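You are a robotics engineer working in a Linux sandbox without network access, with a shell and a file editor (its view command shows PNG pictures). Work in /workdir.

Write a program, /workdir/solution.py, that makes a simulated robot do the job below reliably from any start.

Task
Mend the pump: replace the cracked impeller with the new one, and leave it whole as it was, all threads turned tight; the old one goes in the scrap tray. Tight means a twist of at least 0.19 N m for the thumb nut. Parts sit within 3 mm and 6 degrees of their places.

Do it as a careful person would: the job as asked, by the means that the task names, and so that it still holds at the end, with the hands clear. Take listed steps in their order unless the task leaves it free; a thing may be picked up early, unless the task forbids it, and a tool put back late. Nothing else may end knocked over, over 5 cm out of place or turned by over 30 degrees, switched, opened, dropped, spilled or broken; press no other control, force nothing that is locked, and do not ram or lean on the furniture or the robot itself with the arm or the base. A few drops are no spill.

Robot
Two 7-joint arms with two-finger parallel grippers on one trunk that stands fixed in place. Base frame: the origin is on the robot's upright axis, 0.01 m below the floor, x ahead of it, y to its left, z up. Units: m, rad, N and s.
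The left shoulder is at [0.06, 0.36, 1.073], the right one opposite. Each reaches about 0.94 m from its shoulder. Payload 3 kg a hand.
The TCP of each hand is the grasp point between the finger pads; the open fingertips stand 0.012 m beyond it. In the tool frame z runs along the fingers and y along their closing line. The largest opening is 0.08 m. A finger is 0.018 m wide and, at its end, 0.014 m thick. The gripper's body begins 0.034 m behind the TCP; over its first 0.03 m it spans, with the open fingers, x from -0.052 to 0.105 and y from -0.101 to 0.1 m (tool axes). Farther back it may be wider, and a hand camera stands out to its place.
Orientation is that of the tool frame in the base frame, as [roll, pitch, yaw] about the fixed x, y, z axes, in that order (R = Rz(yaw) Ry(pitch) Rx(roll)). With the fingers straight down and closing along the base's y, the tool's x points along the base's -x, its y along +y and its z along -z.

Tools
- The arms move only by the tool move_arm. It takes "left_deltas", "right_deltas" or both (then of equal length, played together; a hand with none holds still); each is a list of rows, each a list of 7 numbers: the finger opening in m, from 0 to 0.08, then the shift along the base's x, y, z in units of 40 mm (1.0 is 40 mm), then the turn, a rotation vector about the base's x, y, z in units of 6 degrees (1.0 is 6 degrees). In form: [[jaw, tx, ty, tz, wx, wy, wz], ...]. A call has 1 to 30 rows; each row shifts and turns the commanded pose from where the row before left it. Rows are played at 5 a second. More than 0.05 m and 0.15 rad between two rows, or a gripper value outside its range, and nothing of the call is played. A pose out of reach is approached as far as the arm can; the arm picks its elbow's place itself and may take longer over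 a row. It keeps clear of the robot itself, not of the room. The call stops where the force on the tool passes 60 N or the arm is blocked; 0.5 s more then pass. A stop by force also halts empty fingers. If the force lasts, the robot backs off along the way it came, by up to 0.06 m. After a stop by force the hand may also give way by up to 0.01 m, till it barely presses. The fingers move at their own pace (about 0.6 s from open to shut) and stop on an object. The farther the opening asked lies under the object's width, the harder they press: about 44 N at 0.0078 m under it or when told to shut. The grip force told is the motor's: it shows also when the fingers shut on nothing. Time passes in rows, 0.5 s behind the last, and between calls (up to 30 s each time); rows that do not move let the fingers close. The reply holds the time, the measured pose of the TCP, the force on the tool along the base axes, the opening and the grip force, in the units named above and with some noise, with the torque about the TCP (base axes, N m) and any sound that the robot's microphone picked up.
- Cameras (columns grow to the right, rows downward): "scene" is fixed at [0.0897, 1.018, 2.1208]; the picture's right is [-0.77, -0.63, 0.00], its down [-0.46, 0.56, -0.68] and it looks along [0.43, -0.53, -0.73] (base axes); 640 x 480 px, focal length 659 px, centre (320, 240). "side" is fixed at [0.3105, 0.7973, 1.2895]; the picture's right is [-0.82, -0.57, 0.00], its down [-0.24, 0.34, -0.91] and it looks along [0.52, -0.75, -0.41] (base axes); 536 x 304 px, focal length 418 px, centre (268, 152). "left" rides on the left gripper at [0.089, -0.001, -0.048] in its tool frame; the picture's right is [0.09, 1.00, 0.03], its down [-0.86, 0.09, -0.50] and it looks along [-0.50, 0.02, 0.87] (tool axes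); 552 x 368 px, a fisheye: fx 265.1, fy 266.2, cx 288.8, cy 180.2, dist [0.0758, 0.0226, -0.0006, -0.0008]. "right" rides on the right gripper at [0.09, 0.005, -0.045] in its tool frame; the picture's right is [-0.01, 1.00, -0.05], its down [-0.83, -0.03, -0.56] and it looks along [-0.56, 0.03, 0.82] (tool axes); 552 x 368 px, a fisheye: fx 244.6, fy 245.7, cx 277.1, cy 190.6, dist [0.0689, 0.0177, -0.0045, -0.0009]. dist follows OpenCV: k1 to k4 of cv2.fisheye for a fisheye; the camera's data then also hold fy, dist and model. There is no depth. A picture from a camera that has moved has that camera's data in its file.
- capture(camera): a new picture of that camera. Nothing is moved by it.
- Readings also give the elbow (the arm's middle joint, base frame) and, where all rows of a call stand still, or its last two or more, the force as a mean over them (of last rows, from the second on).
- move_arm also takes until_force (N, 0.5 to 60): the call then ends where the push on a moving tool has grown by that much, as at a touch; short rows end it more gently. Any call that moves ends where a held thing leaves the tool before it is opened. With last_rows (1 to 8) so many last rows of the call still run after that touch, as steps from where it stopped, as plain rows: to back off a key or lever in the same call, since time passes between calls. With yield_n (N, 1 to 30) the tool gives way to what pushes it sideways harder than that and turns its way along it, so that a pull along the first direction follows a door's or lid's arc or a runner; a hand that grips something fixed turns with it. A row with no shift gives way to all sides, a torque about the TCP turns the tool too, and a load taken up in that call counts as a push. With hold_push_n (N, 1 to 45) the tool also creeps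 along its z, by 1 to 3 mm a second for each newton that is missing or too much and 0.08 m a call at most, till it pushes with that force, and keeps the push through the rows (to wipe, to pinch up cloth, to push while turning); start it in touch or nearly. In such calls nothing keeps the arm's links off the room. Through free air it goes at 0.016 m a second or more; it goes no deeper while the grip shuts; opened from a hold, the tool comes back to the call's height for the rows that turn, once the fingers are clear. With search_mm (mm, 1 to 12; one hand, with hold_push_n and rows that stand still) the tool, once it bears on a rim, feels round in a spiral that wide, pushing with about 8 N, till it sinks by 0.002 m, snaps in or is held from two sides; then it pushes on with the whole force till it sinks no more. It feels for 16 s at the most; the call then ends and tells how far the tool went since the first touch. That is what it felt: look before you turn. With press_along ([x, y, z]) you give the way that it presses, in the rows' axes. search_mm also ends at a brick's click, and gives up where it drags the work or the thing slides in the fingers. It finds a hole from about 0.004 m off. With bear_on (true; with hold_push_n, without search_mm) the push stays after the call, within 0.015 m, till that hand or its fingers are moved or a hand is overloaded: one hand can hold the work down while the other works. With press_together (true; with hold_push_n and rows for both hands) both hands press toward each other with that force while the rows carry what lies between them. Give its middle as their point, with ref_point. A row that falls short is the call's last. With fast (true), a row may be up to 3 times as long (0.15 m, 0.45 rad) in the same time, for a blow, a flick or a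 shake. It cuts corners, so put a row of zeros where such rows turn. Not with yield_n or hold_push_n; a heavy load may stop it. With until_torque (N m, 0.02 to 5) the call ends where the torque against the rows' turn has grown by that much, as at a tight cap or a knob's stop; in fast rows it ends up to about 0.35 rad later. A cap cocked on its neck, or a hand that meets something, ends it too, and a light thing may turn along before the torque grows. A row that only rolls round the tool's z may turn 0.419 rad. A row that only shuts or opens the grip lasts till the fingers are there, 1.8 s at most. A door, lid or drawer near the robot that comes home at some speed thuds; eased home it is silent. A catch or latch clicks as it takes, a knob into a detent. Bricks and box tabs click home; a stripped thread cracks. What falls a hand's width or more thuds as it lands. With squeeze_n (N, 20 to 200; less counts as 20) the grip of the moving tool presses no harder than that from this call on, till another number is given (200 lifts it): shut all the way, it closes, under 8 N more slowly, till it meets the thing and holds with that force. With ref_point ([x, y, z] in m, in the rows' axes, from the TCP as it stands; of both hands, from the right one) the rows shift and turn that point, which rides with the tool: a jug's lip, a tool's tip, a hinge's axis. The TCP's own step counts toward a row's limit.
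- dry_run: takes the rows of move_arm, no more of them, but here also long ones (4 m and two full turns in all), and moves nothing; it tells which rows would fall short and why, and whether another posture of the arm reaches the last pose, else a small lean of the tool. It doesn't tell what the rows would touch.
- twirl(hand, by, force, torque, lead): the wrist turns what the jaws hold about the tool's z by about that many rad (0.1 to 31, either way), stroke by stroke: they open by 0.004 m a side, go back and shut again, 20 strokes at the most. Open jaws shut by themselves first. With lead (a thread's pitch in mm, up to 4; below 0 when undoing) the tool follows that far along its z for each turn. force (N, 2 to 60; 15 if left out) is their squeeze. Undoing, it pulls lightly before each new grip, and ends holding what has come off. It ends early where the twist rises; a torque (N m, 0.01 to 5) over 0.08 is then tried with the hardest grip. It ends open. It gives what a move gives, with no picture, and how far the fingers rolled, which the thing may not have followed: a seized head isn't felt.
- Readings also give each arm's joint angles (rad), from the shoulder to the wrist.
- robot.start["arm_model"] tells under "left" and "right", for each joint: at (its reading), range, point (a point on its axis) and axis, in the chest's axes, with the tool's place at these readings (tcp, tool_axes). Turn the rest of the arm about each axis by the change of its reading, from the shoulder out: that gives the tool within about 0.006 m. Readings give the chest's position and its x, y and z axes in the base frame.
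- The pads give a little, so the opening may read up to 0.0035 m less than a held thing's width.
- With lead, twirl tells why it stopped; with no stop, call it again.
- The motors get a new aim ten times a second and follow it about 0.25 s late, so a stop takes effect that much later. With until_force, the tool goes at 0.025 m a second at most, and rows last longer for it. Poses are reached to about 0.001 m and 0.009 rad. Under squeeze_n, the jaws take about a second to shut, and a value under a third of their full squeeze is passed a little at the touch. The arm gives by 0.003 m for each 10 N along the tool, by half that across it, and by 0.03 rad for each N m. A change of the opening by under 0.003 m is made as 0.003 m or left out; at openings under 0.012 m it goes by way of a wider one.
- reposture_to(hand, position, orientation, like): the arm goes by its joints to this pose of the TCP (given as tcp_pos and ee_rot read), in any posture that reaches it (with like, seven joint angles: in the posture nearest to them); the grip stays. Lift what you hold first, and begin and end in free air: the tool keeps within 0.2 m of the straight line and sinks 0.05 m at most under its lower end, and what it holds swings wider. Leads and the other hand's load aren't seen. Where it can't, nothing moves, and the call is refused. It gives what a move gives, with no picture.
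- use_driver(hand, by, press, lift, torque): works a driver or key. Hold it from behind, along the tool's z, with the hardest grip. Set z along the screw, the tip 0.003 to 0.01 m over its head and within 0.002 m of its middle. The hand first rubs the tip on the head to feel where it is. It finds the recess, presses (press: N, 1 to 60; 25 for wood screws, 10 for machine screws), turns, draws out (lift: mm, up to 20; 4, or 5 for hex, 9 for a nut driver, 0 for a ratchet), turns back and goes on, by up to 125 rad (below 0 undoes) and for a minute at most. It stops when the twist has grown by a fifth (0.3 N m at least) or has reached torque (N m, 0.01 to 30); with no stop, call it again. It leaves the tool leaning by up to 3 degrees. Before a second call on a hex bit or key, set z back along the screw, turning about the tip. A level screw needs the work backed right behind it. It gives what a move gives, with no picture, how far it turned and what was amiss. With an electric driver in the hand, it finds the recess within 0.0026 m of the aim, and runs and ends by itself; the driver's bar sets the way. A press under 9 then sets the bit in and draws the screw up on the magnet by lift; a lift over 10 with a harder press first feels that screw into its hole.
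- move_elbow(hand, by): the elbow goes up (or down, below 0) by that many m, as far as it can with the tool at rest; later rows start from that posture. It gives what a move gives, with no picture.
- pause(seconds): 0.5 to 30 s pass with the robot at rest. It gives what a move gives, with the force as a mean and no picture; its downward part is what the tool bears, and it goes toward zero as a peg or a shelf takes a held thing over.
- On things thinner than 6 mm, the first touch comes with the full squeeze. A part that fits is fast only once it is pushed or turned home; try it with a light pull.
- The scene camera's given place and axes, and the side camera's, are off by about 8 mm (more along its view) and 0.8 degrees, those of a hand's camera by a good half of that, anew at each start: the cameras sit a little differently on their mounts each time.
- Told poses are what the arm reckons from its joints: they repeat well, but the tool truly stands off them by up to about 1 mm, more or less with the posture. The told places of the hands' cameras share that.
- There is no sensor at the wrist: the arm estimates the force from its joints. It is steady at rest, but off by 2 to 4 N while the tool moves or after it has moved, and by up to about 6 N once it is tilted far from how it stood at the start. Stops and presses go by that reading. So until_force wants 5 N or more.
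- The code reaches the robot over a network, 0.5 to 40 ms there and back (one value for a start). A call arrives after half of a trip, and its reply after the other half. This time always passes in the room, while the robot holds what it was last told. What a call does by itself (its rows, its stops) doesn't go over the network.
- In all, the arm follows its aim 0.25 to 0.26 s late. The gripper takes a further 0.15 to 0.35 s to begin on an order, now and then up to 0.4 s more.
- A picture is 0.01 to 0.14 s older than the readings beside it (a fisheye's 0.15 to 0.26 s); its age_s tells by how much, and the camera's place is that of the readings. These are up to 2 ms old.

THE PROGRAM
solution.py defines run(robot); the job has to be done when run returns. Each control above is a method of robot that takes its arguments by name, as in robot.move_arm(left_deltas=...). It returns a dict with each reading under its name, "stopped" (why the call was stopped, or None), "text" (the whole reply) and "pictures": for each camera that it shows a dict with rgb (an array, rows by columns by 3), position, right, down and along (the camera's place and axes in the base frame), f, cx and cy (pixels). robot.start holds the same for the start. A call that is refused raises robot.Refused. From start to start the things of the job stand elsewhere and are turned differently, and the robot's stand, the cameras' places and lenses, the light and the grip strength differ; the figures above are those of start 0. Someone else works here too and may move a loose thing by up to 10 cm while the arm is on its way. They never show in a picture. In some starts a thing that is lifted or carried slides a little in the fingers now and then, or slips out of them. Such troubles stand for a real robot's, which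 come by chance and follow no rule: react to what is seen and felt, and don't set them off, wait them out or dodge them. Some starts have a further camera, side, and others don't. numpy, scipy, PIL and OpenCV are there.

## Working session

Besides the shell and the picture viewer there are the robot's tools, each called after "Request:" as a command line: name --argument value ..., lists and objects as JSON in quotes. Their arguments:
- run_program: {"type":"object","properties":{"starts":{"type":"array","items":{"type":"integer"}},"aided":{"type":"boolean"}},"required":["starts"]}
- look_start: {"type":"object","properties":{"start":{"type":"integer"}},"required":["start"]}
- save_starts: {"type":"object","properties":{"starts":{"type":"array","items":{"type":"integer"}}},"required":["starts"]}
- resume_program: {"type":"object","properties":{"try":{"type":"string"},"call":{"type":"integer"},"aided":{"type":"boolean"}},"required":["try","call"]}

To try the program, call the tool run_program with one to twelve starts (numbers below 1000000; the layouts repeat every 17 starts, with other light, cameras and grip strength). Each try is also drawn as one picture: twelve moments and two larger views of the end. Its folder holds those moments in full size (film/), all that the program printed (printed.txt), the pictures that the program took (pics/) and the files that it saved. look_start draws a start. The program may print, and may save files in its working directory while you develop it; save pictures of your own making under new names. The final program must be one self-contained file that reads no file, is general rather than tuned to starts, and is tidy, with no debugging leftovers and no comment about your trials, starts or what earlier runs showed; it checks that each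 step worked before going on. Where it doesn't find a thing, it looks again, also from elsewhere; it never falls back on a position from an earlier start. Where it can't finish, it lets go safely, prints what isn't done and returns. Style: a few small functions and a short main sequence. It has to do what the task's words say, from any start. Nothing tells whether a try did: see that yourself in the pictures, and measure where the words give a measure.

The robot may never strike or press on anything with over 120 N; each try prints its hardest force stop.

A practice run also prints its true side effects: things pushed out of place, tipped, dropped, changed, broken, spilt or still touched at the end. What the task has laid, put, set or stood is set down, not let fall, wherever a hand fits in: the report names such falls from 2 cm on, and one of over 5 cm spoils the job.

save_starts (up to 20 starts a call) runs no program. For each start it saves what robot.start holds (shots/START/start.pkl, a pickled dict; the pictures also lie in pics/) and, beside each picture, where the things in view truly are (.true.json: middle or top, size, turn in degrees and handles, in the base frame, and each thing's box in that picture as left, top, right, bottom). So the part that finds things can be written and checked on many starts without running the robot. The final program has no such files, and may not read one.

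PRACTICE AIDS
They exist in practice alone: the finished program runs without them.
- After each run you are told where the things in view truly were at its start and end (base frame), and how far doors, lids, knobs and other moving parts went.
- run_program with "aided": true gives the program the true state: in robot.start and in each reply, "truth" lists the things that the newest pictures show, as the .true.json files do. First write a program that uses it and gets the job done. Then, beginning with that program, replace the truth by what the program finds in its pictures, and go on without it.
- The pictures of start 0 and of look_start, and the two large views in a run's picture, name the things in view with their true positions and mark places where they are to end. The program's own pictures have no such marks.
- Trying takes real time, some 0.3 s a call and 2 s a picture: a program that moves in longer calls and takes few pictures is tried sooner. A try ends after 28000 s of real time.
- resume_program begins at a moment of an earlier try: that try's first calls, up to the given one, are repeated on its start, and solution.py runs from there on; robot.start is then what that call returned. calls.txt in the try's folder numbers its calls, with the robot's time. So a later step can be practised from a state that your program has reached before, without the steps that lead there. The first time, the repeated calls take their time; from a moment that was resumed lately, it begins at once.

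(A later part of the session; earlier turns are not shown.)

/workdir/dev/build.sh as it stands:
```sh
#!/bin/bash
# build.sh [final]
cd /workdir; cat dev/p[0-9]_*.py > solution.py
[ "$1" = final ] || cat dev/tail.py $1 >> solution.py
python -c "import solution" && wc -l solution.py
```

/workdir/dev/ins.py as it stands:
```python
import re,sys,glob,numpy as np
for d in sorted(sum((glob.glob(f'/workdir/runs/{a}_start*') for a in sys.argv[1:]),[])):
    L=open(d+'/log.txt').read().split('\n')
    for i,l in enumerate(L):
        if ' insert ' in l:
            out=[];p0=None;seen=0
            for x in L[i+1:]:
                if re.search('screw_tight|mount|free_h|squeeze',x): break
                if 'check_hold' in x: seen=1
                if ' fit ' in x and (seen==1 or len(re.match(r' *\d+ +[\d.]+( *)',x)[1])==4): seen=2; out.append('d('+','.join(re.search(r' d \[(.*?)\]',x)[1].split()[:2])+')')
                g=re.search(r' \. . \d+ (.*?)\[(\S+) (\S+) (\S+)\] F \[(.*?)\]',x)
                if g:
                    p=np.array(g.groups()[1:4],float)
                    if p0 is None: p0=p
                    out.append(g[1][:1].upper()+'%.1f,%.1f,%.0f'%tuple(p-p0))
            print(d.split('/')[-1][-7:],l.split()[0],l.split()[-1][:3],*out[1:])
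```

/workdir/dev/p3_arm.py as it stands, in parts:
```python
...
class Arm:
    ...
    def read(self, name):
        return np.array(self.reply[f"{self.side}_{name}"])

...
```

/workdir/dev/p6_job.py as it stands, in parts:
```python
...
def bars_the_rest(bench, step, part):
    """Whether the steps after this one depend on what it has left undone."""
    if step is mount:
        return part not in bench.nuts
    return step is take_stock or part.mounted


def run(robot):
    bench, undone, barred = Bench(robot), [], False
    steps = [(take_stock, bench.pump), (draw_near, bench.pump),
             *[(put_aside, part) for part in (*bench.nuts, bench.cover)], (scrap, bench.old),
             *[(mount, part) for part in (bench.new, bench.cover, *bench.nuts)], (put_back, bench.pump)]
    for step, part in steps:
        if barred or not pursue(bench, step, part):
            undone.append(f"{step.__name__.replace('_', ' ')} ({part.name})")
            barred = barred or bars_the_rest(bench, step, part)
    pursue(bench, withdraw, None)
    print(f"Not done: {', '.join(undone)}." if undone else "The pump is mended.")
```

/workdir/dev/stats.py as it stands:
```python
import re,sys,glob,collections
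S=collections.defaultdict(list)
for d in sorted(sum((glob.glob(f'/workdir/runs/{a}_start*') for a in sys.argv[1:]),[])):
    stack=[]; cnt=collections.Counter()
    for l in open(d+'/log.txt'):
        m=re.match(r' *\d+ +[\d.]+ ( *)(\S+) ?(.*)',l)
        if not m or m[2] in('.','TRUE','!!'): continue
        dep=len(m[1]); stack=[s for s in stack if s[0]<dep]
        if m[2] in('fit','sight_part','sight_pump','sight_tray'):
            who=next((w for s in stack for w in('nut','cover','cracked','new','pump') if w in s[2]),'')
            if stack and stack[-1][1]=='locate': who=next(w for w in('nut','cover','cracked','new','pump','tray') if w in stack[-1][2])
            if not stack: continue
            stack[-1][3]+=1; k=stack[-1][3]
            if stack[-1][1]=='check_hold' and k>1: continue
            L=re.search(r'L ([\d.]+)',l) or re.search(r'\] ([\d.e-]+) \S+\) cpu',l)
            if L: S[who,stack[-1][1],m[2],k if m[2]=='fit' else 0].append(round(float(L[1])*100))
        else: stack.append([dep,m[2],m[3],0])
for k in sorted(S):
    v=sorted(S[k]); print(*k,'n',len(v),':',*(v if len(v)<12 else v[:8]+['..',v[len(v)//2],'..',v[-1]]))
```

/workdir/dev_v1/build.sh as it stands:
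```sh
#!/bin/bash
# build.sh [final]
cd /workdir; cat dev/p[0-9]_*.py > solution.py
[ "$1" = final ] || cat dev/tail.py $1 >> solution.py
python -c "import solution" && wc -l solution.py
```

```bash
cd /workdir && cat dev/tail.py; echo ------; cat dev/expD.py; echo -----; cat dev/ov.sh dev/lq.sh dev/lg.sh dev/tz.sh; echo ----; ls runs | tail -30
```

```text
# ================================================================ DEV ONLY
import pickle as _pk, time as _tm, traceback as _tb
np.set_printoptions(precision=4, suppress=True, linewidth=200)
_S = dict(depth=0, n=0, calls=0, t=0, truth=None, log=None, bench=None)
def _log(*a):
    if _S['log'] is None: _S['log'] = open('log.txt', 'w', buffering=1)
    print('%4d %6.1f ' % (_S['calls'], _S['t']) + ' ' * _S['depth'], *a, file=_S['log'])
def _f(x):
    if isinstance(x, Part): return x.name
    if isinstance(x, Arm): return x.side
    if isinstance(x, View): return 'v%d' % x.n
    if isinstance(x, np.ndarray) and x.shape == (6,): return '[%.1f %.1f %.1f | %.1f %.1f %.1f]' % (*x[:3] * 1e3, *np.degrees(x[3:]))
    if isinstance(x, np.ndarray) and x.shape == (3,): return '[%.1f %.1f %.1f]' % tuple(x * 1e3)
    if isinstance(x, (float, np.floating)): return '%.4g' % x
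    if isinstance(x, (tuple, list)): return '(' + ' '.join(_f(y) for y in x[:4]) + ')' if x and not isinstance(x[0], Solid) else ''
    if isinstance(x, (Bench, np.ndarray)) or callable(x): return ''
    return str(x)
def _trace(owner, name, leaf=False, nargs=9):
    g = globals() if owner is None else None
    if g is not None and name not in g: return
    f = g[name] if g is not None else getattr(owner, name)
    def w(*a, **k):
        for x in a:
            if isinstance(x, Bench): _S['bench'] = x
        head = name + ' ' + ' '.join(filter(None, map(_f, a[:nargs])))
        if not leaf: _log(head)
        _S['depth'] += 1
        try: r = f(*a, **k)
        except Trouble as e:
            if not getattr(e, 'told', 0): _log('!! TROUBLE', e); e.told = 1
            raise
        finally: _S['depth'] -= 1
        if leaf: _log(head, '->', _f(r))
        return r
    w.__name__ = name
    if g is not None: g[name] = w
    else: setattr(owner, name, w)
for _n in 'take_stock survey calibrate feel_height locate pick_up set_down take_off put_aside scrap insert mount shift_pump free_hands unscrew screw_tight close_on check_hold inspect move_clear draw_near put_back carry topple'.split(): _trace(None, _n)
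for _n in 'best_grasp best_landing comes_free'.split(): _trace(None, _n, True, 3)
_trace(Arm, 'lower', True, 1)
_fit = fit
def fit(shape, pose, views, *a, **k):
    r = _fit(shape, pose, views, *a, **k)
    if not _S.get('quiet') and (r[1] > .25 or len(a) > 1 or a[0][0] != .003): _log('fit', _f(views), _f(r[0]), 'd', _f(r[0][:3] - pose[:3]), 'L %.2f' % r[1])
    return r
def _hush(name):
    f = globals()[name]
    def w(*a, **k):
        _S['quiet'] = 1; t = _tm.process_time(); r = f(*a, **k); _S['quiet'] = 0
        _log(name, *map(_f, a[1:3]), _f(r), 'cpu %.0f' % (_tm.process_time() - t)); return r
    globals()[name] = w
for _n in 'sight_tray sight_pump sight_part'.split(): _hush(_n)
_look = Arm.look
def _look2(self):
    v = _look(self); _S['n'] += 1; v.n = _S['n']; b = _S['bench']
    state = b and dict(scale=b.scale, board=b.board, half=b.board_half, parts=[(p.name, p.pose, p.mounted) for p in (b.pump, b.tray, *b.pump_parts)], load=self.load and self.load.name, hold=self.hold, tray=b.tray.shape[0].plan[2], first=b.arms[0].side)
    pic = dict(v.picture); pic['rgb'] = None; pic['png'] = cv2.imencode('.png', v.picture['rgb'])[1]
    _pk.dump(dict(pic=pic, truth=_S["truth"], pose=self.pose, side=self.side, width=float(self.read('width')), mount=self.mount, state=state), open('v%03d.pkl' % v.n, 'wb'))
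    return v
Arm.look = _look2
class _Robot:
    def __init__(self, r): self.r, self.start, self.Refused, self.seen = r, r.start, r.Refused, {}
    def capture(self, **k):
        _S['calls'] += 1; r = self.r.capture(**k); _S['truth'] = r.get('truth')
        for t in r.get('truth') or []:
            c = np.array(t.get('centre', t.get('top'))); old = self.seen.setdefault((t['name'], 'top' in t), [])
            if not any(np.linalg.norm(c - o) < 0.0016 and abs(t.get('tilt', 0) - q) < 2 for o, q in old[-3:]) and not any(w in t['name'] for w in ('leaflet','board','shirt','basin')):
                old.append((c, t.get('tilt', 0))); _log('  TRUE', t['name'], c * 1e3, 'foot', t.get('foot_top_z', [0])[0], 'yaw', t.get('yaw'), 'tilt', t.get('tilt'))
        return r
    def move_arm(self, **k):
        _S['calls'] += 1; r = self.r.move_arm(**k); _S['t'] = r['t']; s = 'left' if 'left_deltas' in k else 'right'
        extra = [l for l in r['text'].split('\n') if l and not l.startswith(('left_', 'right_', 't:', 'chest', 'left joints', 'right joints'))]
        _log('  .', s[0], len(k[s + '_deltas']), *['%s=%s' % (a[:7], b) for a, b in k.items() if 'deltas' not in a], _f(np.array(r[s + '_tcp_pos'])), 'F', np.array(r[s + '_force']), 'Tz', r[s + '_wrist_torque'][2], 'w %.1f' % (r[s + '_width'] * 1e3), r[s + '_grip_force'], ' / '.join(extra)[:260])
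        return r
_run = run
_print = print
def print(*a, **k):
    if not str(a[0]).startswith('Trouble'): _print(*a, **k)
def run(robot):
    try: _run(_Robot(robot))
    except Exception as e: _log(_tb.format_exc()); print('CRASH', repr(e))
    _log('END cpu %.0f' % _tm.process_time())
------
import random as _rn
_drops = {}
_carry = carry
def carry(bench, arm, goal):
    name = arm.load.name
    if _drops.get(name, 0) < 1 and _rn.random() < 0.55:
        _drops[name] = _drops.get(name, 0) + 1; _S['drop'] = float(arm.read('width')) + 0.008
    return _carry(bench, arm, goal)
_mv = _Robot.move_arm
def _mv2(self, **k):
    w = _S.pop('drop', None)
    if w:
        rows = k.get('left_deltas') or k.get('right_deltas'); i = _rn.randrange(0, max(len(rows) - 5, 1))
        for r in rows[i:i + 3]: r[0] = w
        _log('DROP row', i, 'of', len(rows))
    return _mv(self, **k)
_Robot.move_arm = _mv2
-----
#!/bin/bash
# overview of troubles in a run
for d in /workdir/runs/$1_start*; do echo -n "${d##*/}: "; grep -E "TROUBLE|END|DROP|Error" $d/log.txt | sed -E 's/ +/ /g; s/ [0-9.]+ (!! TROUBLE the|DROP)/ /; s/ out of the fingers//; s/ row.*/D/; s/impeller/imp/' | tr '\n' ';' | sed 's/  */ /g'; echo; done
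#!/bin/bash
# brief log: no moves, no poor fits
/workdir/dev/lg.sh $1 $2 $3 200 | grep -vE " \. [lr] |(inspect|locate|carry|free_hands|check_hold|pick_up|move_clear|set_down) " | sed -E 's/ d \[[^]]*\]//; s/^ ([0-9]+) [0-9.]+/\1/; s/ (cracked |new )?impeller/ imp/; s/(left|right|thumb) nut/nut/; s/([0-9])\.[0-9]([] ])/\1\2/g; s/ cpu.*//' | awk '!($2=="fit" && $1==p && pf==$3){print} {p=$1; pf=$3}' | cut -c1-${4:-100}
#!/bin/bash
# lg.sh dir from to : log lines of calls from..to
awk -v a=$2 -v b=$3 '$1>=a && $1<=b' /workdir/runs/$1/log.txt | sed -E 's/ +/ /g; s/; the commanded pose.*//; s/stopped in row/STOP/; s/the force on the tool changed by as much as was asked/touch/; s/ \| 0.0 0.0 / | /g' | cut -c1-${4:-135}
#!/bin/bash
# twist series of felt strokes
awk '/ \. [lr] 5 squeeze=200/{printf "\n%s:", $1} / \. [lr] 1 \[/{for(i=1;i<=NF;i++) if($i=="Tz") {printf " %d", $(i+1)*100; g=$(i+4)}} /screw_tight/{printf "\n-- %s (grip %s)", $1, g} END{print " grip " g}' /workdir/runs/$1/log.txt
----
014_start0
015_start0
015_start10
015_start12
015_start2
015_start3
015_start8
016_start10
016_start12
016_start22
016_start23
016_start24
016_start26
016_start28
016_start30
016_start31
016_start32
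016_start33
016_start38
017_start10
017_start11
017_start12
017_start2
017_start5
017_start6
017_start7
017_start9
018_start12
018_start5
018_start8
```

```bash
cd /workdir && python - <<'E'
p='dev/p6_job.py'; s=open(p).read()
s=s.replace('''            undone.append(f"{step.__name__.replace('_', ' ')} ({part.name})")
            barred = barred or bars_the_rest(bench, step, part)
''','''            barred = barred or bars_the_rest(bench, step, part)
            if barred or step not in (draw_near, put_aside):
                undone.append(f"{step.__name__.replace('_', ' ')} ({part.name})")
''')
open(p,'w').write(s)
E
dev/build.sh; df -h /workdir | tail -1; du -sh runs
```

```text
1400 solution.py
/dev/vda        252G  3.7G   78G   5% /
2.2G	runs
```

Request:
run_program --starts '[101,103,106,107,109,111,112,113,114,115,116,117]' --aided true

```text
start 101: the program ran to its end; ended at 1098 s after 617 calls; force stops 0; side effects: none; picture: runs/019_start101/film.png
truly, at the start (base frame, m): drain pump middle [0.855, 0.247, 0.766], turned -98.0 degrees; new impeller middle [0.722, 0.124, 0.734], turned 91.0 degrees; pump cover middle [0.85, 0.248, 0.817], turned -98.0 degrees; thumb nut middle [0.856, 0.297, 0.812], turned -98.0 degrees; thumb nut middle [0.843, 0.198, 0.812], turned -98.0 degrees; scrap tray top [0.886, -0.063, 0.72], turned -152.0 degrees; scrap tray middle [0.886, -0.063, 0.729], turned -152.0 degrees; blue work board middle [0.853, 0.132, 0.711], turned -96.0 degrees
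truly, at the end (base frame, m): drain pump middle [0.855, 0.246, 0.766], turned -99.0 degrees; new impeller middle [0.85, 0.247, 0.795], turned 71.0 degrees; pump cover middle [0.85, 0.246, 0.817], turned -99.0 degrees; thumb nut middle [0.857, 0.296, 0.812], turned 78.0 degrees; thumb nut middle [0.842, 0.198, 0.812], turned -134.0 degrees; cracked impeller middle [0.858, -0.073, 0.738], turned -159.0 degrees; scrap tray top [0.887, -0.063, 0.72], turned -152.0 degrees
The pump is mended.

start 103: the program ran to its end; ended at 942 s after 568 calls; force stops 0; side effects: none; picture: runs/019_start103/film.png
truly, at the start (base frame, m): drain pump middle [0.704, 0.273, 0.847], turned -51.0 degrees; new impeller middle [0.649, 0.066, 0.816], turned 11.0 degrees; pump cover middle [0.7, 0.269, 0.896], turned -51.0 degrees; thumb nut middle [0.667, 0.31, 0.891], turned -51.0 degrees; thumb nut middle [0.732, 0.228, 0.891], turned -51.0 degrees; scrap tray top [0.748, 0.051, 0.802], turned -86.0 degrees; blue work board middle [0.676, 0.241, 0.794], turned -80.0 degrees; scrap tray middle [0.748, 0.051, 0.811], turned -86.0 degrees
truly, at the end (base frame, m): drain pump middle [0.702, 0.275, 0.847], turned -51.0 degrees; new impeller middle [0.698, 0.271, 0.875], turned 78.0 degrees; pump cover middle [0.698, 0.272, 0.896], turned -51.0 degrees; thumb nut middle [0.665, 0.313, 0.891], turned 128.0 degrees; thumb nut middle [0.73, 0.231, 0.891], turned 127.0 degrees; cracked impeller middle [0.748, 0.069, 0.82], turned -101.0 degrees; scrap tray top [0.748, 0.051, 0.802], turned -86.0 degrees
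The pump is mended.

start 106: the program ran to its end; ended at 1073 s after 590 calls; force stops 0; side effects: none; picture: runs/019_start106/film.png
truly, at the start (base frame, m): drain pump middle [0.793, 0.087, 0.828], turned -70.0 degrees; new impeller middle [0.745, -0.125, 0.796], turned 33.0 degrees; pump cover middle [0.788, 0.086, 0.878], turned -70.0 degrees; thumb nut middle [0.77, 0.133, 0.873], turned -70.0 degrees; thumb nut middle [0.805, 0.038, 0.873], turned -70.0 degrees; scrap tray top [0.841, -0.165, 0.782], turned -92.0 degrees; blue work board middle [0.812, 0.032, 0.773], turned -94.0 degrees
truly, at the end (base frame, m): drain pump middle [0.794, 0.087, 0.828], turned -75.0 degrees; new impeller middle [0.789, 0.086, 0.856], turned 78.0 degrees; pump cover middle [0.79, 0.085, 0.878], turned -75.0 degrees; thumb nut middle [0.776, 0.135, 0.873], turned 98.0 degrees; thumb nut middle [0.802, 0.037, 0.873], turned 75.0 degrees; cracked impeller middle [0.832, -0.192, 0.8], turned -165.0 degrees; scrap tray top [0.842, -0.165, 0.782], turned -92.0 degrees
The pump is mended.

start 107: the program ran to its end; ended at 986 s after 506 calls; force stops 0; side effects: none; picture: runs/019_start107/film.png
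truly, at the start (base frame, m): drain pump middle [0.765, 0.057, 0.853], turned -113.0 degrees; new impeller middle [0.608, -0.065, 0.822], turned 151.0 degrees; pump cover middle [0.76, 0.059, 0.902], turned -113.0 degrees; thumb nut middle [0.78, 0.107, 0.896], turned -113.0 degrees; thumb nut middle [0.739, 0.012, 0.896], turned -113.0 degrees; scrap tray top [0.759, -0.205, 0.809], turned 56.0 degrees; scrap tray middle [0.759, -0.205, 0.818], turned 56.0 degrees; blue work board middle [0.747, -0.023, 0.8], turned -100.0 degrees
truly, at the end (base frame, m): drain pump middle [0.764, 0.06, 0.853], turned -112.0 degrees; new impeller middle [0.758, 0.062, 0.88], turned 140.0 degrees; pump cover middle [0.759, 0.062, 0.902], turned -112.0 degrees; thumb nut middle [0.778, 0.11, 0.896], turned -161.0 degrees; thumb nut middle [0.74, 0.014, 0.896], turned -98.0 degrees; cracked impeller middle [0.753, -0.205, 0.827], turned -123.0 degrees; scrap tray top [0.759, -0.205, 0.809], turned 56.0 degrees
The pump is mended.

start 109: the program ran to its end; ended at 902 s after 529 calls; force stops 0; side effects: none; picture: runs/019_start109/film.png
truly, at the start (base frame, m): drain pump middle [0.794, 0.323, 0.802], turned -101.0 degrees; new impeller middle [0.653, 0.006, 0.76], turned -162.0 degrees; pump cover middle [0.788, 0.324, 0.853], turned -101.0 degrees; thumb nut middle [0.799, 0.38, 0.848], turned -101.0 degrees; thumb nut middle [0.778, 0.269, 0.848], turned -101.0 degrees; scrap tray top [0.831, 0.13, 0.756], turned 15.0 degrees
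truly, at the end (base frame, m): drain pump middle [0.792, 0.324, 0.802], turned -101.0 degrees; new impeller middle [0.786, 0.325, 0.831], turned -140.0 degrees; pump cover middle [0.787, 0.326, 0.853], turned -101.0 degrees; thumb nut middle [0.797, 0.381, 0.848], turned -151.0 degrees; thumb nut middle [0.776, 0.27, 0.848], turned -138.0 degrees; cracked impeller middle [0.812, 0.133, 0.774], turned -105.0 degrees; scrap tray top [0.831, 0.13, 0.756], turned 15.0 degrees
The pump is mended.

start 111: the program ran to its end; ended at 761 s after 354 calls; force stops 0; side effects: none; picture: runs/019_start111/film.png
truly, at the start (base frame, m): drain pump middle [0.768, -0.013, 0.851], turned -73.0 degrees; new impeller middle [0.656, -0.246, 0.818], turned -167.0 degrees; pump cover middle [0.763, -0.014, 0.902], turned -73.0 degrees; thumb nut middle [0.748, 0.036, 0.897], turned -73.0 degrees; thumb nut middle [0.778, -0.064, 0.897], turned -73.0 degrees; scrap tray top [0.807, -0.249, 0.803], turned -102.0 degrees; scrap tray middle [0.807, -0.249, 0.811], turned -102.0 degrees; blue work board middle [0.772, -0.062, 0.794], turned -99.0 degrees
truly, at the end (base frame, m): drain pump middle [0.768, -0.013, 0.851], turned -73.0 degrees; new impeller middle [0.763, -0.015, 0.879], turned -135.0 degrees; pump cover middle [0.762, -0.014, 0.902], turned -73.0 degrees; thumb nut middle [0.747, 0.035, 0.897], turned 77.0 degrees; thumb nut middle [0.778, -0.064, 0.897], turned 87.0 degrees; cracked impeller middle [0.806, -0.248, 0.822], turned -88.0 degrees; scrap tray top [0.807, -0.248, 0.803], turned -102.0 degrees
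The pump is mended.

start 112: the program ran to its end; ended at 865 s after 432 calls; force stops 0; side effects: none; picture: runs/019_start112/film.png
truly, at the start (base frame, m): drain pump middle [0.809, -0.069, 0.786], turned -60.0 degrees; new impeller middle [0.74, -0.266, 0.756], turned 158.0 degrees; pump cover middle [0.804, -0.071, 0.835], turned -60.0 degrees; thumb nut middle [0.78, -0.028, 0.83], turned -60.0 degrees; thumb nut middle [0.829, -0.114, 0.83], turned -60.0 degrees; scrap tray top [0.94, -0.296, 0.742], turned -157.0 degrees; orange t-shirt middle [0.839, 0.334, 0.764], its own corners (two of the hem, then the upper outer ends) [[0.862, 0.258, 0.733], [0.837, 0.327, 0.733], [0.924, 0.404, 0.733], [0.777, 0.263, 0.733]], the middle of its top edge [0.843, 0.421, 0.737], 20% lying open; wash basin middle [0.849, 0.333, 0.756], turned 13.0 degrees; blue work board middle [0.823, -0.143, 0.733], turned -76.0 degrees
truly, at the end (base frame, m): drain pump middle [0.809, -0.069, 0.786], turned -60.0 degrees; new impeller middle [0.804, -0.071, 0.814], turned 159.0 degrees; pump cover middle [0.805, -0.071, 0.835], turned -60.0 degrees; thumb nut middle [0.78, -0.028, 0.83], turned -123.0 degrees; thumb nut middle [0.83, -0.114, 0.83], turned -121.0 degrees; cracked impeller middle [0.916, -0.296, 0.759], turned -82.0 degrees; scrap tray top [0.94, -0.296, 0.742], turned -157.0 degrees
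The pump is mended.

start 113: the program ran to its end; ended at 902 s after 447 calls; force stops 0; side effects: none; picture: runs/019_start113/film.png
truly, at the start (base frame, m): drain pump middle [0.735, 0.276, 0.78], turned -98.0 degrees; new impeller middle [0.736, 0.052, 0.749], turned -40.0 degrees; pump cover middle [0.73, 0.277, 0.829], turned -98.0 degrees; thumb nut middle [0.737, 0.327, 0.824], turned -98.0 degrees; thumb nut middle [0.723, 0.227, 0.824], turned -98.0 degrees; scrap tray top [0.87, -0.043, 0.735], turned -141.0 degrees
truly, at the end (base frame, m): drain pump middle [0.727, 0.275, 0.78], turned -104.0 degrees; new impeller middle [0.722, 0.276, 0.808], turned -23.0 degrees; pump cover middle [0.723, 0.276, 0.829], turned -103.0 degrees; thumb nut middle [0.734, 0.325, 0.824], turned -36.0 degrees; thumb nut middle [0.71, 0.227, 0.824], turned -163.0 degrees; cracked impeller middle [0.845, -0.048, 0.753], turned -110.0 degrees; scrap tray top [0.871, -0.044, 0.735], turned -141.0 degrees
The pump is mended.

start 114: the program ran to its end; ended at 941 s after 545 calls; force stops 0; side effects: none; picture: runs/019_start114/film.png
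truly, at the start (base frame, m): drain pump middle [0.668, 0.273, 0.862], turned -59.0 degrees; new impeller middle [0.587, 0.038, 0.825], turned 133.0 degrees; pump cover middle [0.662, 0.27, 0.913], turned -59.0 degrees; thumb nut middle [0.633, 0.319, 0.908], turned -59.0 degrees; thumb nut middle [0.692, 0.222, 0.908], turned -59.0 degrees; scrap tray top [0.809, 0.085, 0.815], turned -95.0 degrees; scrap tray middle [0.809, 0.085, 0.824], turned -95.0 degrees; blue work board middle [0.701, 0.246, 0.806], turned -76.0 degrees
truly, at the end (base frame, m): drain pump middle [0.666, 0.274, 0.862], turned -59.0 degrees; new impeller middle [0.661, 0.271, 0.89], turned -165.0 degrees; pump cover middle [0.661, 0.271, 0.913], turned -59.0 degrees; thumb nut middle [0.632, 0.319, 0.908], turned 30.0 degrees; thumb nut middle [0.691, 0.222, 0.908], turned 25.0 degrees; cracked impeller middle [0.804, 0.103, 0.833], turned -80.0 degrees; scrap tray top [0.809, 0.085, 0.815], turned -95.0 degrees
The pump is mended.

start 115: the program ran to its end; ended at 807 s after 439 calls; force stops 0; side effects: none; picture: runs/019_start115/film.png
truly, at the start (base frame, m): drain pump middle [0.809, 0.178, 0.785], turned -100.0 degrees; new impeller middle [0.678, -0.023, 0.753], turned 137.0 degrees; pump cover middle [0.803, 0.179, 0.835], turned -100.0 degrees; thumb nut middle [0.813, 0.233, 0.83], turned -100.0 degrees; thumb nut middle [0.794, 0.125, 0.83], turned -100.0 degrees; scrap tray top [0.838, -0.126, 0.739], turned -128.0 degrees; scrap tray middle [0.838, -0.126, 0.748], turned -128.0 degrees; blue work board middle [0.817, 0.067, 0.73], turned -99.0 degrees
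truly, at the end (base frame, m): drain pump middle [0.81, 0.178, 0.785], turned -99.0 degrees; new impeller middle [0.804, 0.179, 0.813], turned 158.0 degrees; pump cover middle [0.805, 0.18, 0.835], turned -99.0 degrees; thumb nut middle [0.813, 0.234, 0.83], turned -5.0 degrees; thumb nut middle [0.796, 0.125, 0.83], turned -15.0 degrees; cracked impeller middle [0.821, -0.136, 0.757], turned -115.0 degrees; scrap tray top [0.838, -0.126, 0.739], turned -128.0 degrees
truly, parts that move: brown carton back bottom flap turns from 90 (shut) to 0 (open) degrees: 0 at the start, 0 to 0 on the way, 0 at the end
The pump is mended.

start 116: the program ran to its end; ended at 1051 s after 595 calls; force stops 0; side effects: none; picture: runs/019_start116/film.png
truly, at the start (base frame, m): drain pump middle [0.811, 0.096, 0.856], turned -107.0 degrees; new impeller middle [0.76, -0.068, 0.825], turned 68.0 degrees; pump cover middle [0.806, 0.098, 0.905], turned -107.0 degrees; thumb nut middle [0.821, 0.149, 0.9], turned -107.0 degrees; thumb nut middle [0.79, 0.047, 0.9], turned -107.0 degrees; scrap tray top [0.817, -0.187, 0.811], turned -105.0 degrees; scrap tray middle [0.817, -0.187, 0.82], turned -105.0 degrees
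truly, at the end (base frame, m): drain pump middle [0.81, 0.096, 0.856], turned -107.0 degrees; new impeller middle [0.805, 0.098, 0.883], turned 48.0 degrees; pump cover middle [0.805, 0.098, 0.905], turned -107.0 degrees; thumb nut middle [0.82, 0.148, 0.9], turned 37.0 degrees; thumb nut middle [0.789, 0.047, 0.9], turned 39.0 degrees; cracked impeller middle [0.816, -0.184, 0.829], turned -164.0 degrees; scrap tray top [0.817, -0.187, 0.811], turned -105.0 degrees
The pump is mended.

start 117: the program ran to its end; ended at 837 s after 392 calls; force stops 0; side effects: none; picture: runs/019_start117/film.png
truly, at the start (base frame, m): drain pump middle [0.796, 0.253, 0.833], turned -56.0 degrees; new impeller middle [0.686, 0.119, 0.802], turned -41.0 degrees; pump cover middle [0.791, 0.25, 0.883], turned -56.0 degrees; thumb nut middle [0.761, 0.294, 0.877], turned -56.0 degrees; thumb nut middle [0.821, 0.206, 0.877], turned -56.0 degrees; scrap tray top [0.872, 0.092, 0.788], turned 111.0 degrees; scrap tray middle [0.872, 0.092, 0.797], turned 111.0 degrees
truly, at the end (base frame, m): drain pump middle [0.795, 0.252, 0.833], turned -56.0 degrees; new impeller middle [0.791, 0.25, 0.861], turned -21.0 degrees; pump cover middle [0.791, 0.25, 0.883], turned -56.0 degrees; thumb nut middle [0.761, 0.294, 0.877], turned -20.0 degrees; thumb nut middle [0.82, 0.205, 0.877], turned -17.0 degrees; cracked impeller middle [0.86, 0.112, 0.806], turned -68.0 degrees; scrap tray top [0.873, 0.092, 0.788], turned 111.0 degrees
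The pump is mended.
```

```bash
cd /workdir; mkdir -p dev_v2 && cp dev/p?_*.py dev_v2/; dev/ov.sh 019; python dev/stats.py 019; python dev/ins.py 019
```

```text
019_start101:  143 cover slipped; 617 1097.5 END cpu 34;
019_start103:  568 941.9 END cpu 19;
019_start106:  590 1073.0 END cpu 36;
019_start107:  303 right nut slipped; 317 right nut is out of reach; 372 right nut slipped; 395 right nut slipped; 506 986.3 END cpu 42;
019_start109:  529 902.1 END cpu 39;
019_start111:  354 761.1 END cpu 20;
019_start112:  432 865.1 END cpu 23;
019_start113:  209 left nut slipped; 434 pump isn't where it was; 447 902.5 END cpu 31;
019_start114:  545 941.4 END cpu 22;
019_start115:  439 807.0 END cpu 22;
019_start116:  595 1051.2 END cpu 34;
019_start117:  392 836.8 END cpu 73;
cover check_hold fit 1 n 47 : 71 72 77 77 77 78 79 79 .. 85 .. 92
cover insert fit 1 n 12 : 69 69 70 72 74 75 75 76 .. 75 .. 82
cover inspect fit 1 n 24 : 69 71 83 83 84 86 86 88 .. 92 .. 96
cover inspect fit 2 n 24 : 69 71 83 83 85 86 87 89 .. 92 .. 96
cover locate fit 1 n 24 : 14 68 69 75 76 78 78 78 .. 82 .. 91
cover locate fit 2 n 1 : 21
cover locate sight_part 0 n 1 : 80
cover pick_up fit 1 n 12 : 66 68 68 70 71 71 75 76 .. 75 .. 90
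cracked calibrate sight_pump 0 n 15 : 65 71 76 80 82 84 84 84 .. 84 .. 89
cracked check_hold fit 1 n 30 : 62 63 63 63 64 64 64 65 .. 68 .. 76
cracked inspect fit 1 n 12 : 84 86 88 89 90 90 90 90 .. 90 .. 92
cracked inspect fit 2 n 12 : 47 52 52 54 54 55 57 57 .. 57 .. 60
cracked locate fit 1 n 18 : 15 19 22 22 25 29 66 70 .. 75 .. 86
cracked locate fit 2 n 7 : 14 16 19 23 24 27 67
cracked locate sight_part 0 n 7 : 58 60 68 68 70 72 73
cracked pick_up fit 1 n 3 : 75 80 81
new check_hold fit 1 n 28 : 35 37 40 41 48 54 54 59 .. 68 .. 81
new insert fit 1 n 12 : 80 83 84 84 85 85 86 88 .. 86 .. 90
new inspect fit 1 n 12 : 83 86 87 87 87 88 88 88 .. 88 .. 90
new inspect fit 2 n 12 : 44 47 47 47 48 50 50 56 .. 50 .. 62
new locate fit 1 n 26 : 41 48 56 59 63 66 74 74 .. 79 .. 83
new locate fit 2 n 7 : 29 49 57 57 58 62 77
new locate fit 4 n 2 : 48 48
new locate fit 5 n 2 : 49 51
new locate fit 7 n 1 : 1
new locate fit 8 n 1 : 1
new locate fit 10 n 1 : 64
new locate fit 11 n 1 : 55
new locate sight_part 0 n 11 : 49 49 49 51 51 55 56 57 59 61 76
new pick_up fit 1 n 14 : 53 53 54 60 60 69 74 74 .. 74 .. 78
nut check_hold fit 1 n 105 : 27 38 57 63 63 63 67 68 .. 85 .. 94
nut insert fit 1 n 24 : 63 66 75 76 76 78 78 82 .. 88 .. 97
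nut insert fit 2 n 24 : 0 0 0 0 0 0 0 0 .. 0 .. 0
nut inspect fit 1 n 49 : 6 55 70 70 71 71 72 72 .. 83 .. 91
nut inspect fit 2 n 48 : 32 50 50 51 53 55 55 57 .. 84 .. 92
nut locate fit 1 n 57 : 0 0 0 1 49 65 87 87 .. 94 .. 97
nut locate fit 2 n 7 : 0 0 0 2 66 68 93
nut locate fit 4 n 2 : 77 79
nut locate fit 5 n 2 : 80 81
nut locate sight_part 0 n 9 : 69 70 70 78 83 87 94 95 98
nut pick_up fit 1 n 31 : 74 77 82 83 85 86 87 88 .. 92 .. 96
pump calibrate sight_pump 0 n 60 : 59 67 68 69 70 72 73 74 .. 83 .. 92
pump inspect fit 1 n 34 : 67 74 80 84 84 84 86 86 .. 89 .. 94
pump inspect fit 2 n 34 : 54 56 65 66 66 66 67 67 .. 71 .. 75
pump locate sight_pump 0 n 17 : 84 85 85 86 86 86 86 87 .. 88 .. 95
pump survey sight_pump 0 n 24 : 16 24 64 65 66 66 68 69 .. 74 .. 88
pump take_stock sight_part 0 n 12 : 56 65 72 75 75 76 78 78 .. 78 .. 91
pump take_stock sight_tray 0 n 12 : 83 88 88 89 90 91 91 91 .. 91 .. 94
tray locate sight_tray 0 n 39 : 87 88 88 88 88 89 90 90 .. 91 .. 94
tart101 218 imp d(-0.4,0.4) d(0.2,-0.5) U0.2,-0.6,-34 1.2,-0.3,-34 1.3,-0.3,-34 1.3,1.0,-33 0.4,-0.4,-35 U1.1,-0.1,-58
tart101 241 cov d(-0.5,0.6) d(-0.2,-0.0) U1.2,-0.4,-26 1.5,-1.6,-25 1.2,-0.3,-26 1.6,-1.3,-25 0.8,-1.3,-26 U1.1,-1.2,-50
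tart101 264 nut d(0.1,2.9) d(0.2,0.2) d(-0.2,0.0) U-0.6,-2.5,-10 -0.5,-2.5,-10 U1.1,-3.1,-13 U0.1,-3.4,-13 H0.1,-0.8,-21 U0.1,-0.8,-21 -0.1,-0.7,-21
tart101 436 nut d(0.1,0.5) d(0.1,-0.4) d(-0.1,0.1) U0.4,-0.6,-11 -0.5,-0.8,-10 0.3,-0.5,-10 0.4,-0.5,-10 -0.2,-1.8,-10 U0.0,-1.4,-22 -0.9,-0.9,-22
tart103 168 imp d(-0.1,-0.7) d(0.3,0.1) U0.4,0.9,-34 0.4,1.0,-34 -0.4,2.0,-34 0.2,0.7,-34 -0.6,1.2,-33 U0.2,0.7,-57
tart103 192 cov d(0.1,-0.0) d(-0.2,0.4) U0.0,-0.3,-27 0.2,-0.3,-26 -0.2,-1.7,-26 -0.2,-0.2,-27 -0.2,-1.3,-26 U0.4,-1.2,-50
tart103 215 nut d(-0.1,0.4) d(-0.0,0.1) d(-0.4,-0.3) U0.0,-0.7,-10 -1.4,-0.4,-10 -0.8,-1.3,-9 -0.8,-1.0,-9 U-0.9,-1.2,-21 -1.2,-1.2,-21
tart103 393 nut d(-0.4,0.3) d(-0.4,0.1) d(-0.1,-0.2) U0.2,-0.3,-11 -0.8,-1.0,-10 -0.9,-0.8,-10 -0.2,-0.2,-10 -0.2,-0.9,-11 U-0.3,-1.6,-22 -0.8,-1.7,-22
tart106 233 imp d(-2.4,-1.1) d(0.8,-0.7) U0.0,-0.4,-29 0.2,-1.3,-30 U0.3,-1.4,-53
tart106 253 cov d(-0.3,0.0) d(-0.0,-0.1) U0.7,0.3,-26 U1.1,0.2,-50
tart106 272 nut d(-0.2,0.5) d(-1.0,1.4) d(-0.3,0.0) U-1.4,1.2,-10 -1.4,1.2,-10 -0.1,1.0,-10 -1.0,0.8,-10 U-0.8,0.4,-22 -1.6,0.6,-22
tart106 427 nut d(-0.1,-0.0) d(0.4,-0.6) d(-0.5,-0.1) U0.0,-1.4,-9 0.0,-1.3,-9 0.3,-1.2,-10 U-0.2,-1.6,-21 -0.2,-1.6,-22
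tart107 155 imp d(0.3,0.1) d(-0.0,-0.0) U0.5,0.1,-35 -0.5,-0.8,-33 0.5,-0.3,-34 -0.3,-0.3,-34 -0.3,-0.3,-34 U-0.1,-0.4,-58
tart107 178 cov d(0.0,0.2) d(-0.1,0.1) U-0.4,-0.5,-26 0.6,-0.5,-26 0.6,-0.5,-26 -0.2,-0.2,-27 -0.1,-0.4,-26 U0.5,-1.0,-50
tart107 201 nut d(0.4,0.3) d(0.3,-0.2) d(0.3,-0.2) U0.6,-1.3,-10 U0.7,-1.0,-15 U0.6,-0.8,-15 H-0.5,3.1,-23 U-0.5,3.1,-23 -1.2,3.5,-23
tart107 302 nut
tart107 371 nut
tart107 413 nut d(0.3,0.3) d(-0.1,0.6) d(-0.2,0.0) U-0.4,1.1,-10 U-0.3,1.6,-23 -0.2,1.5,-23
tart109 160 imp d(0.1,-0.2) d(-0.1,-0.5) U0.2,-0.2,-36 0.2,-0.3,-35 0.7,-1.1,-35 0.2,-0.9,-35 0.2,-0.8,-35 U0.2,-1.1,-59
tart109 183 cov d(-0.3,0.1) d(0.1,-0.1) U0.2,0.4,-28 0.2,-1.3,-28 0.2,-1.3,-28 -0.2,0.1,-28 -0.2,-0.3,-28 U0.1,-0.2,-52
tart109 206 nut d(0.3,0.5) d(-0.3,0.4) d(0.5,-0.1) U0.1,-0.4,-10 U-0.3,-1.1,-15 U0.0,-1.0,-15 H-0.7,-0.8,-23 U-0.7,-0.8,-23 -1.0,-0.7,-23
tart109 377 nut d(0.2,0.7) d(0.5,0.1) d(-0.4,-0.1) U-0.6,-0.9,-10 0.6,-0.8,-10 0.1,-0.1,-10 -0.7,-0.8,-10 -0.5,-1.0,-11 U-0.4,-0.9,-23 -0.9,-0.5,-23
tart111 168 imp d(-0.8,0.0) d(-0.1,-0.0) U0.3,0.4,-35 0.8,-0.3,-34 1.1,0.8,-34 1.1,0.8,-35 0.7,0.2,-34 U0.6,-0.1,-59
tart111 192 cov d(-0.1,-0.2) d(0.2,0.1) U0.3,0.8,-27 0.8,0.3,-27 0.2,0.9,-27 1.0,0.3,-26 0.6,0.8,-27 U0.5,0.8,-51
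tart111 215 nut d(-0.1,0.6) d(0.5,-0.0) d(-0.1,0.1) U0.5,0.3,-10 U0.5,0.2,-24 0.5,0.2,-24
tart111 283 nut d(-0.1,-0.4) d(-0.1,-0.9) d(0.1,0.1) U0.2,0.1,-10 U0.4,0.2,-23 1.2,-0.1,-24
tart112 171 imp d(0.0,-0.1) d(0.3,0.1) U-0.1,0.3,-33 -0.1,0.3,-33 0.8,0.5,-33 0.8,0.5,-33 -0.3,0.5,-33 U0.4,0.6,-57
tart112 194 cov d(-0.0,0.0) d(-0.1,-0.0) U0.3,0.3,-26 0.3,0.3,-26 0.3,0.3,-26 -1.1,0.2,-26 -0.4,0.0,-26 U0.7,0.3,-50
tart112 217 nut d(0.2,0.3) d(-0.6,-0.0) d(-0.3,0.0) U-1.0,-0.3,-10 U-1.4,-0.1,-23 -1.2,-0.1,-23
tart112 316 nut d(0.5,-0.7) d(1.1,-1.0) d(0.3,0.1) U1.3,-0.2,-10 0.4,1.0,-11 0.4,1.0,-10 0.3,0.0,-10 0.8,0.3,-10 U1.1,0.5,-16 U0.8,0.8,-16 H-2.4,1.0,-24 U-2.4,1.0,-24 -1.9,1.3,-25
tart113 161 imp d(-0.1,0.1) d(-0.1,-0.2) U0.0,0.1,-34 0.0,0.1,-33 0.8,-1.1,-33 -0.1,-0.7,-33 -0.1,0.1,-34 U0.4,0.0,-43 U0.4,0.0,-43 H0.6,-0.6,-57 U0.7,-0.6,-57
tart113 187 cov d(-0.1,0.1) d(0.0,0.1) U0.1,0.1,-26 0.1,-0.9,-25 0.2,0.1,-26 -0.3,-0.9,-26 0.0,0.3,-26 U0.8,0.0,-49
tart113 244 nut d(0.1,0.2) d(-0.3,0.3) d(0.5,0.0) U0.1,-0.4,-10 U-0.6,0.0,-22 -0.4,-0.2,-22
tart113 343 nut d(0.4,2.5) d(0.7,0.3) d(0.1,-0.1) U0.6,1.4,-8 U1.3,1.5,-12 U-0.1,1.1,-13 H-9.9,-1.3,-20 U-9.9,-1.3,-20 -10.0,-1.2,-20
tart114 168 imp d(-0.3,0.3) d(0.1,0.5) U0.6,0.2,-36 0.6,0.1,-36 -0.3,0.5,-36 0.2,0.2,-35 U0.0,0.4,-60
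tart114 190 cov d(-0.1,-0.3) d(-0.0,0.3) U0.0,-0.2,-29 0.8,0.7,-29 0.9,0.7,-29 0.2,-0.3,-29 0.2,-0.2,-29 U0.5,-0.1,-53
tart114 213 nut d(0.0,0.0) d(0.3,0.3) d(-0.1,0.0) U-0.2,0.0,-11 0.5,0.6,-11 -0.1,1.0,-10 -0.5,0.3,-11 -0.4,0.1,-10 U-0.1,-0.6,-22 -0.3,-0.6,-22
tart114 382 nut d(-0.3,0.2) d(-0.0,-0.4) d(-0.0,-0.0) U0.4,-1.2,-10 0.4,-1.2,-10 0.8,-1.9,-10 0.2,-1.9,-10 U0.3,-1.8,-21 0.2,-1.9,-21
tart115 155 imp d(-0.3,0.1) d(0.0,-0.2) U-0.2,-0.1,-35 0.3,0.0,-34 U0.8,0.0,-58
tart115 175 cov d(-0.4,-0.6) d(-0.1,-0.0) U1.1,0.0,-27 0.3,-0.1,-28 0.3,-0.1,-28 0.3,-0.1,-28 0.2,1.1,-27 U1.7,0.7,-51
tart115 198 nut d(0.1,-0.4) d(-0.3,-0.3) d(0.5,0.1) U-0.2,0.0,-10 -0.2,0.1,-10 0.6,0.7,-10 0.7,0.6,-10 -0.2,0.0,-10 U-0.5,0.2,-14 U-0.7,0.2,-14 H-1.6,0.2,-22 U-1.6,0.2,-22 -1.5,0.1,-22
tart115 314 nut d(0.6,-0.0) d(0.7,0.4) d(0.5,-0.0) U1.3,0.7,-10 1.6,-0.4,-10 0.3,0.4,-10 1.0,0.6,-11 1.3,-0.2,-10 U1.4,-0.5,-14 U1.4,-0.4,-14 H-0.7,-0.2,-23 U-0.6,-0.2,-23 -0.2,-0.5,-23
tart116 225 imp d(-0.3,0.1) d(-0.1,0.5) U0.3,0.3,-34 0.4,-0.4,-34 U0.9,0.1,-58
tart116 245 cov d(-0.2,-0.2) d(0.1,-0.0) U0.9,0.1,-27 1.2,-1.3,-27 0.9,-0.2,-27 U0.8,-0.3,-51
tart116 266 nut d(-0.0,0.2) d(0.3,-0.5) d(0.5,-0.2) U1.3,-0.4,-10 U1.1,-0.7,-16 U0.8,-0.6,-23 0.7,-0.4,-23
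tart116 435 nut d(0.1,-0.2) d(-0.1,0.5) d(-0.4,-0.1) U-0.3,0.2,-11 -0.6,1.4,-10 -0.2,0.0,-11 -0.2,0.1,-11 -1.4,0.9,-10 U-1.1,0.3,-23 -1.3,0.6,-23
tart117 177 imp d(0.1,-0.6) d(0.2,-0.3) U-0.3,0.1,-34 -0.4,-0.9,-33 0.6,-0.6,-33 -0.5,-0.6,-34 -0.5,-0.6,-34 U-0.6,-1.0,-56
tart117 200 cov d(0.0,0.1) d(-0.2,-0.1) U-0.4,0.4,-27 -1.3,-0.6,-27 U-1.1,-0.6,-51
tart117 220 nut d(-0.1,0.4) d(-0.3,0.0) d(-0.2,-0.1) U0.1,-0.1,-11 -0.3,-1.2,-11 -0.4,-0.5,-10 -0.3,-0.3,-11 -0.1,-0.6,-10 U-0.5,-0.8,-23 -0.3,-0.8,-23
tart117 308 nut d(0.1,-0.2) d(0.4,0.4) d(0.1,-0.1) U0.2,0.8,-10 0.2,-0.3,-10 -0.6,0.6,-10 0.1,0.5,-10 U0.2,0.6,-14 U0.2,0.6,-14 H-2.1,0.3,-22 U-2.1,0.3,-22 -2.5,0.2,-22
```

```bash
cd /workdir && for s in 101 103 106 107 109 111 112 113 114 115 116 117; do echo "== $s"; dev/tz.sh 019_start$s | awk '/^--/{if(n)print n" strokes; idle:" first "\n  " l3 "\n  " l2 "\n  " l1; n=0; first=""; next} NF>2{n++; if(n==1)first=$0; l3=l2; l2=l1; l1=$0} END{print n" strokes; idle:" first "\n  " l3 "\n  " l2 "\n  " l1}'; done
```

```text
== 101
0 strokes; idle:
  
  
  
== 103
0 strokes; idle:
  
  
  
== 106
0 strokes; idle:
  
  
  
== 107
0 strokes; idle:
  
  
  
== 109
0 strokes; idle:
  
  
  
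== 111
0 strokes; idle:
  
  
  
== 112
0 strokes; idle:
  
  
  
== 113
0 strokes; idle:
  
  
  
== 114
0 strokes; idle:
  
  
  
== 115
0 strokes; idle:
  
  
  
== 116
0 strokes; idle:
  
  
  
== 117
0 strokes; idle:
  
  
  
```

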